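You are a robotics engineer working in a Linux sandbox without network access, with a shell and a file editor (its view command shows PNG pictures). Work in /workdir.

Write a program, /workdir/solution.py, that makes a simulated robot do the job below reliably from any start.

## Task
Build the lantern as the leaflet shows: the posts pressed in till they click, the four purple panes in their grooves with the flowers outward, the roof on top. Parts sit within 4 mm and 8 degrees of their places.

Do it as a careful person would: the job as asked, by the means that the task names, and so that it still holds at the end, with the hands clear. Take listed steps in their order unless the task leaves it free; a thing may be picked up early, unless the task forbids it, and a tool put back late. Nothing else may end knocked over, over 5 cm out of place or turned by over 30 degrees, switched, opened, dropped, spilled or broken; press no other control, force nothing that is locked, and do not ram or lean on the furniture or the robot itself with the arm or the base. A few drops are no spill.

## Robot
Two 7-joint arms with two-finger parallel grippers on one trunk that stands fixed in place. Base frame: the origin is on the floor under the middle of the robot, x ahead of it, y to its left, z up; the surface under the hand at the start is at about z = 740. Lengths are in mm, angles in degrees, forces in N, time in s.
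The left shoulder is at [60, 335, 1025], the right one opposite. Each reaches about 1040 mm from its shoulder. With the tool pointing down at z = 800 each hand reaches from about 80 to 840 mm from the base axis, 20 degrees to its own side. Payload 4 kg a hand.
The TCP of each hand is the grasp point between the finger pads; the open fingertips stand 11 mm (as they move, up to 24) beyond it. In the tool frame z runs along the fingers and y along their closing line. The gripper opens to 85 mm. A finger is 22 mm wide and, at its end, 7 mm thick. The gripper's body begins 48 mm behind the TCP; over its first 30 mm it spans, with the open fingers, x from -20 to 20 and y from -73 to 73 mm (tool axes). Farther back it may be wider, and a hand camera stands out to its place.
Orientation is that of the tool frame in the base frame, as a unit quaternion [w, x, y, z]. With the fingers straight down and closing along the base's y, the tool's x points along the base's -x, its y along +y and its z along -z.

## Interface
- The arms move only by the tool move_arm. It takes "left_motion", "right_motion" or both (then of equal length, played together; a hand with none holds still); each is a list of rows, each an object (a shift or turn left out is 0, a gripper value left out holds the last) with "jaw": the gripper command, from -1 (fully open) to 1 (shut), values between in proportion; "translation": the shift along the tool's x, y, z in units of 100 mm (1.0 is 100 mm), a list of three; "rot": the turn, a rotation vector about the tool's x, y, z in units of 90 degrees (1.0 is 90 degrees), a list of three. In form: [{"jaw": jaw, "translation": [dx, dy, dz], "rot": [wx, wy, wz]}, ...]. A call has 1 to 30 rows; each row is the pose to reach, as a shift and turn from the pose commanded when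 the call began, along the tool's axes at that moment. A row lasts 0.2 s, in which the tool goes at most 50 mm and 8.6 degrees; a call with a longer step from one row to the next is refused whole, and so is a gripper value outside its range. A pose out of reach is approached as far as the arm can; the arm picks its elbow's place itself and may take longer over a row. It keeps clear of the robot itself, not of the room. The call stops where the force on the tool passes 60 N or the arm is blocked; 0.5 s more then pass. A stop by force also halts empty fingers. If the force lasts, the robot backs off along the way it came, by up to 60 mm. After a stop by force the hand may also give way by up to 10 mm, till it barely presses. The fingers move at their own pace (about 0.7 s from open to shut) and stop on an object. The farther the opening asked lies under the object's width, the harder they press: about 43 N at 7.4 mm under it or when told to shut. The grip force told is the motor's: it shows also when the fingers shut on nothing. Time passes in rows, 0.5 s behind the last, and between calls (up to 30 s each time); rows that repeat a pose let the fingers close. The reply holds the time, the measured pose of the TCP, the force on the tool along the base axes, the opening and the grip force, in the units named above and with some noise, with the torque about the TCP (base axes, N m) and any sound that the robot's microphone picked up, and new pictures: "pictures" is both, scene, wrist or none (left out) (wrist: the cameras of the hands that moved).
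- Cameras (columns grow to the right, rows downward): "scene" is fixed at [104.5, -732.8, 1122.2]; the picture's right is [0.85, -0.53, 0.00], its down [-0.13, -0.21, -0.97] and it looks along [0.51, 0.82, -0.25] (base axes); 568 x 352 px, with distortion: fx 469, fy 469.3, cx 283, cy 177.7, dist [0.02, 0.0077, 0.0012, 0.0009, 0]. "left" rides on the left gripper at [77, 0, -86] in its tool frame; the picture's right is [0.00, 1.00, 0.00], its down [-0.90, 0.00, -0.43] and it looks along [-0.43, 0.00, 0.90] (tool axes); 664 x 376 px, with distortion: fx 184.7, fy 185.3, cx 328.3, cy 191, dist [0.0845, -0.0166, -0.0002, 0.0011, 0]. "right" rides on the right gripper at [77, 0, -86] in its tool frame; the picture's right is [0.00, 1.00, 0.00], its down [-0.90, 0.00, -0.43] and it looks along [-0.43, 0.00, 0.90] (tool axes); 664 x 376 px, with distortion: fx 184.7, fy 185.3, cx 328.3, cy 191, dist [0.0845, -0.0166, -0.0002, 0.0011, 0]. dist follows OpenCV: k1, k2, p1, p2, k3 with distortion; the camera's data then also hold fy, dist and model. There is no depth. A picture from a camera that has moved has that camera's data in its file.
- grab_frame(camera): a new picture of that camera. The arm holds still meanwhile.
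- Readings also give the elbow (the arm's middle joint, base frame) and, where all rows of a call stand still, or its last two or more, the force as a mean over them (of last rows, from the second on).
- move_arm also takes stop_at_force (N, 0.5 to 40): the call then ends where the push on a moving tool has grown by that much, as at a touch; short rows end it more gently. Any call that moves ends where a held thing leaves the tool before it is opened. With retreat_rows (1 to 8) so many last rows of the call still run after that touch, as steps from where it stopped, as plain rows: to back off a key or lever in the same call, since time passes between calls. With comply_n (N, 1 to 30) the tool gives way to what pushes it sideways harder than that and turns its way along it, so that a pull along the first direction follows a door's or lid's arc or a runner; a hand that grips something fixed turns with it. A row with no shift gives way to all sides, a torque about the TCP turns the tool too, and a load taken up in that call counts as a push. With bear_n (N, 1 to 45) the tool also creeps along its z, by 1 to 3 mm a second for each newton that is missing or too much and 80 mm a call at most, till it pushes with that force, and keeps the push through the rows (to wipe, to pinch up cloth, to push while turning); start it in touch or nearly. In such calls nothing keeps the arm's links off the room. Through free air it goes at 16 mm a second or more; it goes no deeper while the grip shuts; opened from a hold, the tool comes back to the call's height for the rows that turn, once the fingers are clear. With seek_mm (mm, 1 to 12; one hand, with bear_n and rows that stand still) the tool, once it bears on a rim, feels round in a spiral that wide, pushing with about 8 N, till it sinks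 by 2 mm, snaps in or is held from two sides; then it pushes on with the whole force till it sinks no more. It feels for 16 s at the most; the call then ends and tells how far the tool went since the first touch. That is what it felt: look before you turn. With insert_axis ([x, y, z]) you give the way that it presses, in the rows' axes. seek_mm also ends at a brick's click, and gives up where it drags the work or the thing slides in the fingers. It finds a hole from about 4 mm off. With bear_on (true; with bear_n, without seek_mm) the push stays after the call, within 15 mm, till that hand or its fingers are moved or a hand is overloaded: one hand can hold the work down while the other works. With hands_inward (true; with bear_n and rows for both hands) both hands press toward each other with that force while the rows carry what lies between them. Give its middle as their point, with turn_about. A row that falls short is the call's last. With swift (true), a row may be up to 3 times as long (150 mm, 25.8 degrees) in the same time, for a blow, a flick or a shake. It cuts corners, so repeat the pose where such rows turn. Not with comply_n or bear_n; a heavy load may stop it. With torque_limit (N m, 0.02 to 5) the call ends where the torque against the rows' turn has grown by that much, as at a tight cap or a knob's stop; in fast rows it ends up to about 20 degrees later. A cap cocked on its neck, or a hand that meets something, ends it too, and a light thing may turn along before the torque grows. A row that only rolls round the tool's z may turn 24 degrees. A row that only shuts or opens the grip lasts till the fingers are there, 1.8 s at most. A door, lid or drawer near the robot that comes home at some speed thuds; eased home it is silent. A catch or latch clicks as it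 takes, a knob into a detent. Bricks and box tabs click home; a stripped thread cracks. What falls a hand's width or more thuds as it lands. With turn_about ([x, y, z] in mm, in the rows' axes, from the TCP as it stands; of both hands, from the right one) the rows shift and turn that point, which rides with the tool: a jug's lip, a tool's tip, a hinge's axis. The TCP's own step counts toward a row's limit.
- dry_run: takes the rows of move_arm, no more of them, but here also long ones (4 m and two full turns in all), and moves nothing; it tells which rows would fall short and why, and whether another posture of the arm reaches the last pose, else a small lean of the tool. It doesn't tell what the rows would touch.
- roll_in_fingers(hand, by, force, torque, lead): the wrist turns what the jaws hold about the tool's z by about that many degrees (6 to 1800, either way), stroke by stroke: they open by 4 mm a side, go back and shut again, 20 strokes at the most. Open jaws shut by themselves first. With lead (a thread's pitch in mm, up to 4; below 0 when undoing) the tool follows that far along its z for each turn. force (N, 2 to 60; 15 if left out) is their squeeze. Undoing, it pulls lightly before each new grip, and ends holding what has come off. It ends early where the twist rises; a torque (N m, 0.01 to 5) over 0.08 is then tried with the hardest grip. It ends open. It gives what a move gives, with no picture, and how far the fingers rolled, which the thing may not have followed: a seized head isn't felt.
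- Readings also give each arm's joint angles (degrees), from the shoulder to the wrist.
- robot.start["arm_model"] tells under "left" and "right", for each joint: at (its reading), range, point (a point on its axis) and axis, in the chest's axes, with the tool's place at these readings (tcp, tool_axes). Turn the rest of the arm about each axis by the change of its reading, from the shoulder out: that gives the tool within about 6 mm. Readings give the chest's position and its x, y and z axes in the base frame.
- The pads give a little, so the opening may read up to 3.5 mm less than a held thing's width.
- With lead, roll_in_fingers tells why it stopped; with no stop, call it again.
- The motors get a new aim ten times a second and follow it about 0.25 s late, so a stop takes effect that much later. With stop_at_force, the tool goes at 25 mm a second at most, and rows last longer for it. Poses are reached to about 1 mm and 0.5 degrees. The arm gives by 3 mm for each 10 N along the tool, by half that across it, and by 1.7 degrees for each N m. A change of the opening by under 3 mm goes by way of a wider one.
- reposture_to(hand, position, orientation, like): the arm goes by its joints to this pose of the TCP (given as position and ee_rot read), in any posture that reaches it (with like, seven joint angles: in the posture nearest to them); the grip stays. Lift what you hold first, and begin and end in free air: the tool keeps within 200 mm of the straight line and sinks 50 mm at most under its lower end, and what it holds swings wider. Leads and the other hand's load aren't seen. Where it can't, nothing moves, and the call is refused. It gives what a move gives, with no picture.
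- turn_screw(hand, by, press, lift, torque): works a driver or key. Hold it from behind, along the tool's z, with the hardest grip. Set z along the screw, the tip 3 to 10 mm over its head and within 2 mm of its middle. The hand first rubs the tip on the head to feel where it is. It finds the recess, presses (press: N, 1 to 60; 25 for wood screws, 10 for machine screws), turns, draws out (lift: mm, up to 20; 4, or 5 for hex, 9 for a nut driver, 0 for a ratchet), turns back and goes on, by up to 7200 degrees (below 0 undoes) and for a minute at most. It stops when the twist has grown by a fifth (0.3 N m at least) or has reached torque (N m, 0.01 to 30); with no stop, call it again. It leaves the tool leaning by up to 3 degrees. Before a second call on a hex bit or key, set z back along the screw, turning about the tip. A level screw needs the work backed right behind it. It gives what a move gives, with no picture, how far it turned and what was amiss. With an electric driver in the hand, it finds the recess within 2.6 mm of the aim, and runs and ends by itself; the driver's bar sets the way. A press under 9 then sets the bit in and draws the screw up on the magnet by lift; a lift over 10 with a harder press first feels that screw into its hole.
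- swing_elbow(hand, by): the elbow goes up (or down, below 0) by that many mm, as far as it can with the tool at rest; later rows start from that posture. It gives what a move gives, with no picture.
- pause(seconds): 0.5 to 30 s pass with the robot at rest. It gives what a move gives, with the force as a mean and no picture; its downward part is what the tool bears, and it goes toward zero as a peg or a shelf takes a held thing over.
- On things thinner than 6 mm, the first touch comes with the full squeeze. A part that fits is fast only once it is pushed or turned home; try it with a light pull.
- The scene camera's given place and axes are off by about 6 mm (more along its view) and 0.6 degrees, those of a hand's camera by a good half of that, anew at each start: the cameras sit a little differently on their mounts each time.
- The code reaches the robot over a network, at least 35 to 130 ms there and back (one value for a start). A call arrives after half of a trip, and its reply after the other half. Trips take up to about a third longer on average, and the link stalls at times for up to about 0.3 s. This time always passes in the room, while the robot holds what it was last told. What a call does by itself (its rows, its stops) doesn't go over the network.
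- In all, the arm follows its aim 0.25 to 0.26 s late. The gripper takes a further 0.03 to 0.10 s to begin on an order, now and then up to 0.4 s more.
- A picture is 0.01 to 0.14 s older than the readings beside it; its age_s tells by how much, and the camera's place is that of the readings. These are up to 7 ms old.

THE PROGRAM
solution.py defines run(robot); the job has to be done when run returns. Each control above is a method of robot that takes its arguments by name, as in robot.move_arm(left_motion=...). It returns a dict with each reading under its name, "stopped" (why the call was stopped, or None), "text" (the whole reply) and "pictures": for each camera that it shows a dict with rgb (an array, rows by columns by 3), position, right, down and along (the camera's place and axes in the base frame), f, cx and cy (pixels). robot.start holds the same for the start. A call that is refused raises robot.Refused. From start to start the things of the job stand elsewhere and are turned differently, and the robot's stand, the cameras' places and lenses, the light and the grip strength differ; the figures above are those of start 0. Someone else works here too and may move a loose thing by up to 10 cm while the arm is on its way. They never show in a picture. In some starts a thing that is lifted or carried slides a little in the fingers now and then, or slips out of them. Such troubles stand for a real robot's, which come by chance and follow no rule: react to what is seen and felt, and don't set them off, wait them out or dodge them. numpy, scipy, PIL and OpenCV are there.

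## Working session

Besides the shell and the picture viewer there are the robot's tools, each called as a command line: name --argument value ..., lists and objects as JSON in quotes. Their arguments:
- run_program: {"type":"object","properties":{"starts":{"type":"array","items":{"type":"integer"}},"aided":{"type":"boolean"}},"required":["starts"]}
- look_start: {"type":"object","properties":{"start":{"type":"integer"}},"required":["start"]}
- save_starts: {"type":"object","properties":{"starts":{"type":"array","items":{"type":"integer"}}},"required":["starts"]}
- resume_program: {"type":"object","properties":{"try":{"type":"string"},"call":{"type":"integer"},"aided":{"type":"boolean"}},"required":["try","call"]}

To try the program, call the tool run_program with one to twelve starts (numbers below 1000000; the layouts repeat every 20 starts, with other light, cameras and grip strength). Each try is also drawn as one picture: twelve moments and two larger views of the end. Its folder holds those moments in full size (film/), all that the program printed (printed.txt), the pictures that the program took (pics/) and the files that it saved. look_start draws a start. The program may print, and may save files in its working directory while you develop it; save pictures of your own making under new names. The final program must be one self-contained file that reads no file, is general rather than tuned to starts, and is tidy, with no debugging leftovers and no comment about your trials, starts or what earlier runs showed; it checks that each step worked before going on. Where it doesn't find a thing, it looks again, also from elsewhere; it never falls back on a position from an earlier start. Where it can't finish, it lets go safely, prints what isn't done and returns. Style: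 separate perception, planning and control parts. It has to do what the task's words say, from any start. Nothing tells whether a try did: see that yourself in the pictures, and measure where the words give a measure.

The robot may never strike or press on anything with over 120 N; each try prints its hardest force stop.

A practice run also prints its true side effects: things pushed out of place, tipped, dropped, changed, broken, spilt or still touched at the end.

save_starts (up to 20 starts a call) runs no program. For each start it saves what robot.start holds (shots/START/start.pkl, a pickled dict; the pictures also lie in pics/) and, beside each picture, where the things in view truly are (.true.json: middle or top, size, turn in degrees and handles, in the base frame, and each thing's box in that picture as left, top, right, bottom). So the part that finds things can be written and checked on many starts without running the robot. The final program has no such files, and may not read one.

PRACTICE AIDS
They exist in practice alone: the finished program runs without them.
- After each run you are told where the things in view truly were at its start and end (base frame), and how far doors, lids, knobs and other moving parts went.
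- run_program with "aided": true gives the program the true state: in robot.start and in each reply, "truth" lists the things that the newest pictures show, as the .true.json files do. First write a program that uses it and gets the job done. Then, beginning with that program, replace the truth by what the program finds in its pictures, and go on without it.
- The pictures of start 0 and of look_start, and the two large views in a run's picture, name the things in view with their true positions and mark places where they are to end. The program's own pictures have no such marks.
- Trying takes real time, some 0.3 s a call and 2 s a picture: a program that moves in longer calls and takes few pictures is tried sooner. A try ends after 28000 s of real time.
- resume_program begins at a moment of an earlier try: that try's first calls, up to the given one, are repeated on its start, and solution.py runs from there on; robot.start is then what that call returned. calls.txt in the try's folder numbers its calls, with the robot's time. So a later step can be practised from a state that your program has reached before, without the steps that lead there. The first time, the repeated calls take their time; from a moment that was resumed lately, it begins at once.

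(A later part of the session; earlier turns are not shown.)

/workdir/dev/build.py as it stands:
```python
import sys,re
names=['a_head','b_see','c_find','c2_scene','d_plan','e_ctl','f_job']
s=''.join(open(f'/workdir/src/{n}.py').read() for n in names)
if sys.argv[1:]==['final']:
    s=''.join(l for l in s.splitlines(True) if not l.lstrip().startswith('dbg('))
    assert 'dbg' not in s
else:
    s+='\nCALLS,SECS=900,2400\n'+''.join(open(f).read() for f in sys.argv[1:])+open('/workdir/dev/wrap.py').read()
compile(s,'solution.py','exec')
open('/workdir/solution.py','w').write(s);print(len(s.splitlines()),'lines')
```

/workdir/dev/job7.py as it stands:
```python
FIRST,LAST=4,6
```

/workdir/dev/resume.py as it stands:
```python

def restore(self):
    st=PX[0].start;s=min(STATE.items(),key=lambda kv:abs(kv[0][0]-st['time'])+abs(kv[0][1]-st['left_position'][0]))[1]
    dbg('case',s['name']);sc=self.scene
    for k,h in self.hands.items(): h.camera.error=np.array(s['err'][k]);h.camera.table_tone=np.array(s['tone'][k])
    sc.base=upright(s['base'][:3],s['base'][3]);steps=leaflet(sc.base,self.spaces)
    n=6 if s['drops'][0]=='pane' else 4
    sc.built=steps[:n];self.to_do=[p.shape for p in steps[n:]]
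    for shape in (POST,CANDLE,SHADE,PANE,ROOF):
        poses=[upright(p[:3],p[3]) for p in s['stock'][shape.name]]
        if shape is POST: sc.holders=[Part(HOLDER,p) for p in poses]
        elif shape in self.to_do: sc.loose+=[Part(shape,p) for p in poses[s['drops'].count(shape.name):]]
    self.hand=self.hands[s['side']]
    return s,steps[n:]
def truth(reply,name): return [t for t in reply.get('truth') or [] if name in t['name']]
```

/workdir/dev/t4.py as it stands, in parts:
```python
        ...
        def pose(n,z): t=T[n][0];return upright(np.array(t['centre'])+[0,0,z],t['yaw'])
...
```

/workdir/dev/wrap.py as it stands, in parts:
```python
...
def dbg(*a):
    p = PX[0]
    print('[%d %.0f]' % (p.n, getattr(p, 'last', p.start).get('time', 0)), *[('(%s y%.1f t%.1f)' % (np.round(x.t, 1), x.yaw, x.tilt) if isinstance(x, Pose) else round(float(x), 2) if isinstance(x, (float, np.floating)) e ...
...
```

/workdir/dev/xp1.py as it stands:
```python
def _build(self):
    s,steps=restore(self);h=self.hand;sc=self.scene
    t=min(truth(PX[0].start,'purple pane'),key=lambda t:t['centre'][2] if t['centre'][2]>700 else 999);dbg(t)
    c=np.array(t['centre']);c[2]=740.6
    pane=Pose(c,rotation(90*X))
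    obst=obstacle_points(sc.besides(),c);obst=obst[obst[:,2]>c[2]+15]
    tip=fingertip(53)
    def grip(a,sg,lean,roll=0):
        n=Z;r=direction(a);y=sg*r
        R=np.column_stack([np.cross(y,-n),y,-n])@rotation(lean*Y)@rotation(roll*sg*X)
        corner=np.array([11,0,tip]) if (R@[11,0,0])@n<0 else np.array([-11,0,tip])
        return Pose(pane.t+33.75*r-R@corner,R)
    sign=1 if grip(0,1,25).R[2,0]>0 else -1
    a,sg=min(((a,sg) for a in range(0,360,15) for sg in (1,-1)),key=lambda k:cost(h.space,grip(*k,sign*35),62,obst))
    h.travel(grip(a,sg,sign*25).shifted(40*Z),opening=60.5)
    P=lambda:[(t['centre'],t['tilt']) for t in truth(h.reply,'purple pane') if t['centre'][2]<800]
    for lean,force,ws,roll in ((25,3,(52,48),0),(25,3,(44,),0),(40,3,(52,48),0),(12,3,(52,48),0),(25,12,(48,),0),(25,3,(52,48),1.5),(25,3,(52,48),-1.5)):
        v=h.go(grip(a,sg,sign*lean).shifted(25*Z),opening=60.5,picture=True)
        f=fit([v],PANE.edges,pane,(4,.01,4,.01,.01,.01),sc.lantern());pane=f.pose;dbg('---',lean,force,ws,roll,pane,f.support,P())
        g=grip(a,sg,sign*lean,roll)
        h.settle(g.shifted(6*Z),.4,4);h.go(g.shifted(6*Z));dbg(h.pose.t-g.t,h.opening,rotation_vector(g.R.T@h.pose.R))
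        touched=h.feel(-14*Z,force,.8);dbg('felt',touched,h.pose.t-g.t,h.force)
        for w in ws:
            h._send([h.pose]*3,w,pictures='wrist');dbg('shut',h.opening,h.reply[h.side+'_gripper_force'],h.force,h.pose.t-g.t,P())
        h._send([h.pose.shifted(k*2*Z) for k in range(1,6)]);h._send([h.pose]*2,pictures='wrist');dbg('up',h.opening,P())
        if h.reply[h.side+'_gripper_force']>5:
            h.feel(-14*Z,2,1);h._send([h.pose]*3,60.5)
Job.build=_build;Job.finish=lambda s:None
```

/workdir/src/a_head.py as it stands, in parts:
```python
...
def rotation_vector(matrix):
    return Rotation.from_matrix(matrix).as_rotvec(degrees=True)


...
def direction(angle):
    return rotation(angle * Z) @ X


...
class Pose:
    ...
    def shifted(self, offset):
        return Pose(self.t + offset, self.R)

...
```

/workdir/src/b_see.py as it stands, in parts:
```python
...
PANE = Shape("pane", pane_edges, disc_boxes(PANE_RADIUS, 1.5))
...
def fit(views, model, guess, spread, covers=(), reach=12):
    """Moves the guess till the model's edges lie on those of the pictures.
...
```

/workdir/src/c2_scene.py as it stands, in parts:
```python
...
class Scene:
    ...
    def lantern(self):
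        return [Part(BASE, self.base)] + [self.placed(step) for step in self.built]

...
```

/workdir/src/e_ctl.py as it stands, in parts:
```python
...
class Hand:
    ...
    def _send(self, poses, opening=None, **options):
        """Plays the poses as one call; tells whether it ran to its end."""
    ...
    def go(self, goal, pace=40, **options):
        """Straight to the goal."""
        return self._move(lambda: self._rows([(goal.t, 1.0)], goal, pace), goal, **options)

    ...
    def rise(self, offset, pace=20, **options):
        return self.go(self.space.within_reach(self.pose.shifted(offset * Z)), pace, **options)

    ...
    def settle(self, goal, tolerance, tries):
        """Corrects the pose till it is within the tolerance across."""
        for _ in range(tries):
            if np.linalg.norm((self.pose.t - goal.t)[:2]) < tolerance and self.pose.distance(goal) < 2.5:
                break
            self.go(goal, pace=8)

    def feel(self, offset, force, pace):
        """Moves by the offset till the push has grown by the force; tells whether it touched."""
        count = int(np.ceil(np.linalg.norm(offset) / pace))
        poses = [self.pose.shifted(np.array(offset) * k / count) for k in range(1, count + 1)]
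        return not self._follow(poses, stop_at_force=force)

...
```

```bash
cd /workdir; R=$(ls -d runs/* | tail -1); echo $R; cat $R/dbg.txt | grep -v "TOUCH" | cut -c1-200
```

```text
runs/023_start10
[0 352] case 018_start10:132
[0 352] {'name': 'purple pane', 'centre': [469.0, -134.0, 741.0], 'size': [120.0, 120.0, 1.0], 'yaw': -161.0, 'tilt': 180, 'foot_top_z': [740.0, 741.0]}
[3 360] --- 25 3 (52, 48) 0 ([ 468.6 -134.1  740.6] y0.0 t90.0) 0.67 [([469.0, -134.0, 741.0], 180)]
[7 365] [ 0.32 -0.04  6.  ] 60.8 [0.06 0.24 0.35]
[8 368] felt True [ 0.72  0.26 -2.1 ] [0.4 0.4 0.9]
[9 369] shut 51.9 0.4 [ 0.7  -0.14  2.43] [ 1.32  0.36 -0.4 ] [([470.0, -133.0, 741.0], 180)]
[10 370] shut 50.9 8.2 [ 0.4  -0.02  4.64] [ 0.52  0.16 -0.  ] [([469.0, -134.0, 741.0], 180)]
[11 372]   >> stopped in row 5 (right hand): the held thing left the tool
[12 373] up 48.2 [([468.0, -134.0, 741.0], 180)]
[13 374] --- 25 3 (44,) 0 ([ 468.4 -133.9  740.6] y0.0 t90.0) 0.66 [([468.0, -134.0, 741.0], 180)]
[16 378] [ 0.18 -0.06  5.9 ] 61.4 [0.15 0.14 0.39]
[17 381] felt True [-0.02  0.04 -2.  ] [ 0.2 -0.3 -0.5]
[18 382] shut 45.0 2.6 [ 0.67 -0.04  4.76] [ 1.78 -0.26  1.6 ] [([468.0, -134.0, 741.0], 180)]
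[19 384]   >> stopped in row 5 (right hand): the held thing left the tool
[20 385] up 44.1 [([466.0, -134.0, 741.0], 180)]
[21 386] --- 40 3 (52, 48) 0 ([ 465.8 -133.7  740.6] y0.0 t90.0) 0.97 [([466.0, -134.0, 741.0], 180)]
[25 391] [ 0.19 -0.39  6.32] 61.0 [ 0.01 -0.06 -0.04]
[26 394] felt True [-0.01 -0.19 -1.78] [ 0.1 -0.4  1.7]
[27 396] shut 52.4 0.5 [-0.23 -0.64  2.83] [ 0.89  0.11 -0.58] [([466.0, -134.0, 741.0], 180)]
[28 397] shut 50.4 5.4 [ 0.03 -0.12  4.4 ] [0.99 0.21 0.22] [([467.0, -134.0, 741.0], 180)]
[29 398]   >> stopped in row 4 (right hand): the held thing left the tool
[30 399] up 48.4 [([466.0, -134.0, 741.0], 180)]
[31 401] --- 12 3 (52, 48) 0 ([ 465.8 -133.9  740.6] y0.0 t90.0) 0.76 [([466.0, -134.0, 741.0], 180)]
[35 406] [ 0.95 -0.51  5.21] 60.3 [ 0.15  0.05 -0.18]
[36 409] felt True [ 0.55 -0.31 -1.99] [-0.3 -0.6  0.6]
[37 410] shut 52.3 0.7 [-0.51 -0.34  2.8 ] [ 0.75 -0.31 -0.49] [([466.0, -134.0, 741.0], 180)]
[38 412] shut 50.6 7.9 [-0.69 -0.65  4.67] [ 0.95 -0.11  0.01] [([466.0, -133.0, 741.0], 180)]
[39 414]   >> stopped in row 4 (right hand): the held thing left the tool
[40 415] up 48.1 [([465.0, -134.0, 741.0], 180)]
[41 416] --- 25 12 (48,) 0 ([ 465.6 -134.9  740.6] y0.0 t90.0) 0.68 [([465.0, -134.0, 741.0], 180)]
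[46 421] [ 0.59 -0.23  5.4 ] 60.3 [ 0.17  0.06 -0.03]
[47 426] felt False [ 0.19  0.57 -2.1 ] [-1.   0.1 11.4]
[48 427] shut 51.5 10.8 [-2.03 -1.72 16.06] [ 0.29 -0.43 -0.4 ] [([466.0, -134.0, 741.0], 180)]
[49 429]   >> stopped in row 5 (right hand): the held thing left the tool
[50 430] up 47.5 [([464.0, -134.0, 741.0], 180)]
[51 432] --- 25 3 (52, 48) 1.5 ([ 464.2 -133.9  740.6] y0.0 t90.0) 0.63 [([464.0, -134.0, 741.0], 180)]
[56 437] [-0.48 -0.05  5.9 ] 60.4 [0.07 0.17 0.02]
[57 440] felt True [-0.08 -0.05 -1.2 ] [-0.3 -1.2  1.4]
[58 442] shut 52.7 1.5 [1.2  0.16 2.2 ] [ 0.62 -0.05  0.1 ] [([464.0, -134.0, 741.0], 180)]
[59 443] shut 48.4 0.8 [1.72 0.19 3.39] [ 0.32 -0.05  0.9 ] [([463.0, -134.0, 741.0], 180)]
[61 446] up 48.2 [([462.0, -134.0, 741.0], 180)]
[62 447] --- 25 3 (52, 48) -1.5 ([ 461.9 -134.1  740.6] y0.0 t90.0) 0.65 [([462.0, -134.0, 741.0], 180)]
[66 451] [0.14 0.2  5.1 ] 60.7 [0.23 0.22 0.32]
[67 454] felt True [ 0.84  0.1  -1.4 ] [-1.1  1.4  0.5]
[68 456] shut 52.2 1.3 [-0.82 -0.75  3.76] [ 0.24 -0.2   0.  ] [([462.0, -134.0, 741.0], 180)]
[69 457] shut 49.8 3.8 [-1.87 -1.23  5.56] [-0.86 -0.7   0.3 ] [([461.0, -134.0, 741.0], 180)]
[70 458]   >> stopped in row 4 (right hand): the held thing left the tool
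[71 459] up 48.5 [([463.0, -134.0, 741.0], 180)]
[71 459] calls 71 wall 96 cpu 2
```

```bash
cd /workdir/dev; python3 - <<'EOF'
s=open('xp1.py').read()
i=s.index("    for lean,force");j=s.index("Job.build=")
s=s[:i]+'''    for dx in (-25,):
        g=grip(a,sg,sign*25).shifted(dx*direction(a))
        for off,name in ((0*Z,'top'),(45*direction(a+90)+50*direction(a),'table')):
            h.go(g.shifted(off+15*Z),opening=53);h.go(g.shifted(off+5*Z));h.feel(-14*Z,3,.8);h._send([h.pose.shifted(-.8*Z)]*8);dbg(name,h.pose.t-g.t,h.force,h.opening);h.rise(15)
    for lean,force,ws,roll in ((25,6,(51.3,),0),(25,6,(50.5,),0),(45,6,(50.5,),0),(8,6,(50.5,),0),(25,6,(50.5,),.5),(25,6,(50.5,),-.5),(25,25,(50.5,),0)):
        v=h.go(grip(a,sg,sign*40).shifted(25*Z),opening=60.5,picture=True)
        f=fit([v],PANE.edges,pane,(4,.01,4,.01,.01,.01),sc.lantern());pane=f.pose;dbg('---',lean,force,ws,roll,pane,f.support,P())
        g=grip(a,sg,sign*lean,roll)
        h.settle(g.shifted(6*Z),.4,4);h.go(g.shifted(6*Z),opening=57);dbg(h.pose.t-g.t,h.opening,rotation_vector(g.R.T@h.pose.R))
        touched=h.feel(-20*Z,force,.8);dbg('felt',touched,h.pose.t-g.t,h.force)
        for w in ws:
            h._send([h.pose.shifted(-force*.15*Z)]*5,w);dbg('shut',h.opening,h.reply[h.side+'_gripper_force'],h.force,h.pose.t-g.t)
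        for k in range(5):
            h._send([h.pose.shifted(j*.5*Z) for j in (1,2,3,3,3)],pictures='wrist' if k in (2,4) else 'none');dbg('  up',h.pose.t[2]-g.t[2],h.opening,h.reply[h.side+'_gripper_force'],h.force[2],P())
        h.feel(-14*Z,2,1);h._send([h.pose]*3,60.5)
'''+s[j:]
open('xp1.py','w').write(s)
EOF
python3 build.py state.py resume.py xp1.py
```

```text
1851 lines
```

resume_program --try "018_start10" --call 132 --aided true

```text
start 10: the program ran to its end; ended at 370 s after 10 calls; force stops 0; side effects: lantern post0 is still touched; picture: runs/024_start10/film.png
truly, at the start (base frame, mm): lantern base middle [635.0, 72.0, 751.0], turned -148.0 degrees; battery candle middle [457.0, 496.0, 768.0], turned -90.0 degrees; amber shade middle [602.0, 242.0, 778.0], turned 114.0 degrees; purple pane middle [505.0, -273.0, 812.0], turned -93.0 degrees; purple pane middle [573.0, -306.0, 812.0], turned -93.0 degrees; purple pane middle [644.0, -280.0, 812.0], turned -93.0 degrees; purple pane middle [713.0, -313.0, 812.0], turned -93.0 degrees; lantern roof middle [719.0, 418.0, 771.0], turned 53.0 degrees; grooved post middle [463.0, 376.0, 821.0], turned -101.0 degrees; grooved post middle [449.0, 302.0, 821.0], turned -101.0 degrees; grooved post middle [537.0, 361.0, 821.0], turned -101.0 degrees; grooved post middle [522.0, 288.0, 821.0], turned -101.0 degrees; pane board middle [617.0, -331.0, 754.0], turned -93.0 degrees; post board middle [585.0, 372.0, 750.0], turned -101.0 degrees
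truly, at the end (base frame, mm): lantern base middle [531.0, 36.0, 751.0], turned -149.0 degrees; battery candle middle [531.0, 35.0, 778.0], turned -149.0 degrees; amber shade middle [531.0, 35.0, 788.0], turned 56.0 degrees; purple pane middle [469.0, -134.0, 741.0], turned -161.0 degrees; purple pane middle [573.0, -306.0, 812.0], turned -93.0 degrees; purple pane middle [645.0, -280.0, 812.0], turned -93.0 degrees; purple pane middle [713.0, -313.0, 812.0], turned -93.0 degrees; lantern roof middle [719.0, 418.0, 771.0], turned 53.0 degrees; grooved post middle [509.0, -53.0, 818.0], turned -149.0 degrees; grooved post middle [619.0, 14.0, 818.0], turned -149.0 degrees; grooved post middle [442.0, 58.0, 818.0], turned -149.0 degrees; grooved post middle [553.0, 124.0, 818.0], turned -149.0 degrees; pane board middle [617.0, -331.0, 754.0], turned -93.0 degrees; lantern leaflet middle [928.0, -37.0, 873.0], turned -91.0 degrees; post board middle [585.0, 372.0, 750.0], turned -101.0 degrees
Stopped: the right arm fell short of its goal.
Not done; not yet in the lantern: pane, pane, pane, pane, roof.
```

```bash
cd /workdir; R=$(ls -d runs/* | tail -1); echo $R; cat $R/dbg.txt | grep -v "TOUCH" | cut -c1-160
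```

```text
runs/024_start10
[0 352] case 018_start10:132
[0 352] {'name': 'purple pane', 'centre': [469.0, -134.0, 741.0], 'size': [120.0, 120.0, 1.0], 'yaw': -161.0, 'tilt': 180, 'foot_top_z': [740.0, 741.0]}
[6 366] top [0.41 1.97 0.5 ] [-0.11  0.33  2.25] 53.2
[10 370] calls 10 wall 15 cpu 0
```

```bash
cd /workdir/dev; sed -i 's/for dx in (-25,):/for dx in ():/' xp1.py; python3 build.py state.py resume.py xp1.py
```

```text
1851 lines
```

resume_program --try "018_start10" --call 132 --aided true

```text
start 10: the program ran to its end; ended at 523 s after 102 calls; force stops 0; side effects: none; picture: runs/025_start10/film.png
truly, at the start (base frame, mm): lantern base middle [635.0, 72.0, 751.0], turned -148.0 degrees; battery candle middle [457.0, 496.0, 768.0], turned -90.0 degrees; amber shade middle [602.0, 242.0, 778.0], turned 114.0 degrees; purple pane middle [505.0, -273.0, 812.0], turned -93.0 degrees; purple pane middle [573.0, -306.0, 812.0], turned -93.0 degrees; purple pane middle [644.0, -280.0, 812.0], turned -93.0 degrees; purple pane middle [713.0, -313.0, 812.0], turned -93.0 degrees; lantern roof middle [719.0, 418.0, 771.0], turned 53.0 degrees; grooved post middle [463.0, 376.0, 821.0], turned -101.0 degrees; grooved post middle [449.0, 302.0, 821.0], turned -101.0 degrees; grooved post middle [537.0, 361.0, 821.0], turned -101.0 degrees; grooved post middle [522.0, 288.0, 821.0], turned -101.0 degrees; pane board middle [617.0, -331.0, 754.0], turned -93.0 degrees; post board middle [585.0, 372.0, 750.0], turned -101.0 degrees
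truly, at the end (base frame, mm): lantern base middle [531.0, 36.0, 751.0], turned -149.0 degrees; amber shade middle [531.0, 35.0, 788.0], turned 56.0 degrees; purple pane middle [465.0, -133.0, 741.0], turned -161.0 degrees; purple pane middle [573.0, -306.0, 812.0], turned -93.0 degrees; purple pane middle [644.0, -280.0, 812.0], turned -93.0 degrees; purple pane middle [713.0, -313.0, 812.0], turned -93.0 degrees; lantern roof middle [719.0, 418.0, 771.0], turned 53.0 degrees; grooved post middle [509.0, -53.0, 818.0], turned -149.0 degrees; grooved post middle [619.0, 14.0, 818.0], turned -149.0 degrees; grooved post middle [442.0, 58.0, 818.0], turned -149.0 degrees; grooved post middle [553.0, 124.0, 818.0], turned -149.0 degrees; pane board middle [617.0, -331.0, 754.0], turned -93.0 degrees; post board middle [585.0, 372.0, 750.0], turned -101.0 degrees; lantern leaflet middle [928.0, -37.0, 873.0], turned -91.0 degrees
Not done; not yet in the lantern: pane, pane, pane, pane, roof.
```

```bash
cd /workdir; R=$(ls -d runs/* | tail -1); echo $R; cat $R/dbg.txt | grep -v "TOUCH" | cut -c1-130
```

```text
runs/025_start10
[0 352] case 018_start10:132
[0 352] {'name': 'purple pane', 'centre': [469.0, -134.0, 741.0], 'size': [120.0, 120.0, 1.0], 'yaw': -161.0, 'tilt': 180, 'foot_t
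[3 360] --- 25 6 (51.3,) 0 ([ 468.9 -133.8  740.6] y-0.0 t90.0) 0.99 [([469.0, -134.0, 741.0], 180)]
[5 363] [-0.13 -0.54  5.8 ] 56.7 [ 0.19 -0.2  -0.35]
[6 366] felt True [ 0.67 -0.84 -1.2 ] [-0.1 -0.2 -0.2]
[7 368] shut 52.0 2.6 [-1.1  -0.41  4.28] [ 1.07 -1.04 -0.3 ]
[8 370]   up -0.2 52.0 1.1 2.24 [([470.0, -133.0, 741.0], 180)]
[9 371]   up 0.8 51.3 0.1 0.33 [([469.0, -133.0, 741.0], 180)]
[10 373]   up 1.8 51.3 0.1 0.09 [([469.0, -133.0, 741.0], 180)]
[11 375]   up 2.7 51.3 0.0 0.2 [([469.0, -133.0, 741.0], 180)]
[12 376]   up 5.0 51.3 0.0 0.26 [([469.0, -133.0, 741.0], 180)]
[15 381] --- 25 6 (50.5,) 0 ([ 469.2 -134.   740.6] y-0.0 t90.0) 0.99 [([469.0, -134.0, 741.0], 180)]
[18 385] [ 0.34 -0.05  6.2 ] 57.2 [-0.27  0.09  0.04]
[19 388] felt True [ 0.84  0.25 -1.2 ] [ 0.5 -1.   0.7]
[20 390] shut 51.7 2.0 [-0.48 -0.59  3.98] [ 0.94  0.35 -0.2 ]
[21 392]   up -0.0 51.2 1.3 1.12 [([469.0, -134.0, 741.0], 180)]
[22 393]   up 1.2 50.1 0.1 0.1 [([470.0, -134.0, 741.0], 180)]
[23 395]   up 2.5 50.1 0.0 0.2 [([470.0, -134.0, 741.0], 180)]
[24 396]   up 4.7 50.1 0.1 0.14 [([470.0, -134.0, 741.0], 180)]
[25 398]   up 6.0 50.1 0.1 0.2 [([470.0, -134.0, 741.0], 180)]
[28 403] --- 45 6 (50.5,) 0 ([ 469.6 -134.3  740.6] y-0.0 t90.0) 0.99 [([469.0, -134.0, 741.0], 180)]
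[33 408] [-1.    0.66  5.3 ] 57.6 [-0.11  0.03 -0.09]
[34 412] felt True [-0.2   0.46 -1.1 ] [-0.1 -0.8  0.5]
[35 414] shut 52.1 2.1 [-0.22 -0.33  3.84] [-0.4   0.16 -0.4 ]
[36 415]   up -0.3 51.5 1.7 0.61 [([469.0, -134.0, 741.0], 180)]
[37 417]   up 1.2 50.9 0.0 -0.26 [([469.0, -134.0, 741.0], 180)]
[38 418]   up 2.4 50.9 0.1 -0.04 [([469.0, -134.0, 741.0], 180)]
[39 420]   up 4.4 50.9 0.3 0.12 [([469.0, -134.0, 741.0], 180)]
[40 421]   up 6.4 50.9 0.0 0.19 [([469.0, -134.0, 741.0], 180)]
[43 426] --- 8 6 (50.5,) 0 ([ 468.9 -134.3  740.6] y-0.0 t90.0) 0.99 [([469.0, -134.0, 741.0], 180)]
[48 432] [-0.02  0.32  5.92] 57.0 [ 0.04 -0.23 -0.06]
[49 435] felt True [-0.42 -0.68 -1.28] [-0.7  0.3  1. ]
[50 438] shut 51.5 2.1 [-0.42 -0.53  3.9 ] [-0.82  0.02 -0.28]
[51 440]   up 0.52 50.7 0.0 2.97 [([467.0, -134.0, 741.0], 180)]
[52 441]   up 1.02 50.7 0.1 0.57 [([466.0, -134.0, 741.0], 180)]
[53 443]   up 3.12 50.7 0.0 0.28 [([466.0, -134.0, 741.0], 180)]
[54 445]   up 4.12 50.7 0.1 0.16 [([466.0, -134.0, 741.0], 180)]
[55 446]   up 4.82 50.7 0.0 -0.19 [([466.0, -134.0, 741.0], 180)]
[58 452] --- 25 6 (50.5,) 0.5 ([ 465.7 -134.1  740.6] y-0.0 t90.0) 0.95 [([466.0, -134.0, 741.0], 180)]
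[63 457] [-0.06  0.32  6.6 ] 56.9 [0.32 0.16 0.02]
[64 461] felt True [-0.36 -0.48 -0.8 ] [-1.1  0.1  2.1]
[65 463] shut 51.7 2.0 [1.03 0.5  3.58] [ 0.64 -0.58 -0.1 ]
[66 464]   up -0.0 51.7 1.7 2.73 [([466.0, -134.0, 741.0], 180)]
[67 466]   up 0.1 51.4 0.3 0.81 [([464.0, -134.0, 741.0], 180)]
[68 467]   up 2.5 50.9 0.1 -0.16 [([464.0, -134.0, 741.0], 180)]
[69 469]   up 3.7 50.9 0.1 -0.01 [([464.0, -134.0, 741.0], 180)]
[70 471]   up 4.9 50.9 0.1 -0.13 [([464.0, -134.0, 741.0], 180)]
[73 475] --- 25 6 (50.5,) -0.5 ([ 463.9 -134.3  740.6] y-0.0 t90.0) 0.92 [([464.0, -134.0, 741.0], 180)]
[78 481] [0.08 0.41 6.5 ] 56.9 [-0.27  0.03  0.09]
[79 484] felt True [-0.12  0.31 -1.  ] [-0.5 -0.2  1.1]
[80 486] shut 51.4 2.0 [-1.85 -0.97  4.  ] [-0.62  0.11 -0.3 ]
[81 488]   up -0.1 51.4 0.6 0.52 [([463.0, -134.0, 741.0], 180)]
[82 489]   up 1.0 51.4 0.1 -0.13 [([463.0, -134.0, 741.0], 180)]
[83 491]   up 2.1 51.4 0.0 0.07 [([463.0, -134.0, 741.0], 180)]
[84 492]   up 4.0 51.4 0.1 0.14 [([463.0, -134.0, 741.0], 180)]
[85 494]   up 5.0 51.4 0.1 -0.13 [([463.0, -134.0, 741.0], 180)]
[88 499] --- 25 25 (50.5,) 0 ([ 464.  -134.1  740.6] y-0.0 t90.0) 0.97 [([464.0, -134.0, 741.0], 180)]
[93 505] [0.27 0.54 6.  ] 57.1 [-0.37 -0.26 -0.05]
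[94 511] felt True [ 0.67  0.24 -1.4 ] [-0.4  0.1  3.3]
[95 512] shut 51.5 5.0 [-2.6  -1.26 13.57] [ 1.17  0.14 -0.3 ]
[96 514]   up -0.3 51.2 4.8 11.71 [([465.0, -134.0, 741.0], 180)]
[97 515]   up -0.3 51.2 4.4 7.22 [([465.0, -134.0, 741.0], 180)]
[98 517]   up -0.3 51.2 4.6 3.56 [([465.0, -134.0, 741.0], 180)]
[99 519]   up 0.4 50.3 2.4 0.79 [([465.0, -133.0, 741.0], 180)]
[100 520]   >> stopped in row 5 (right hand): the held thing left the tool
[100 520]   up 1.5 53.2 0.1 -0.98 [([465.0, -133.0, 741.0], 180)]
[102 523] calls 102 wall 161 cpu 2
```

```bash
cd /workdir/dev; python3 build.py job6.py job7.py
```

```text
1830 lines
```

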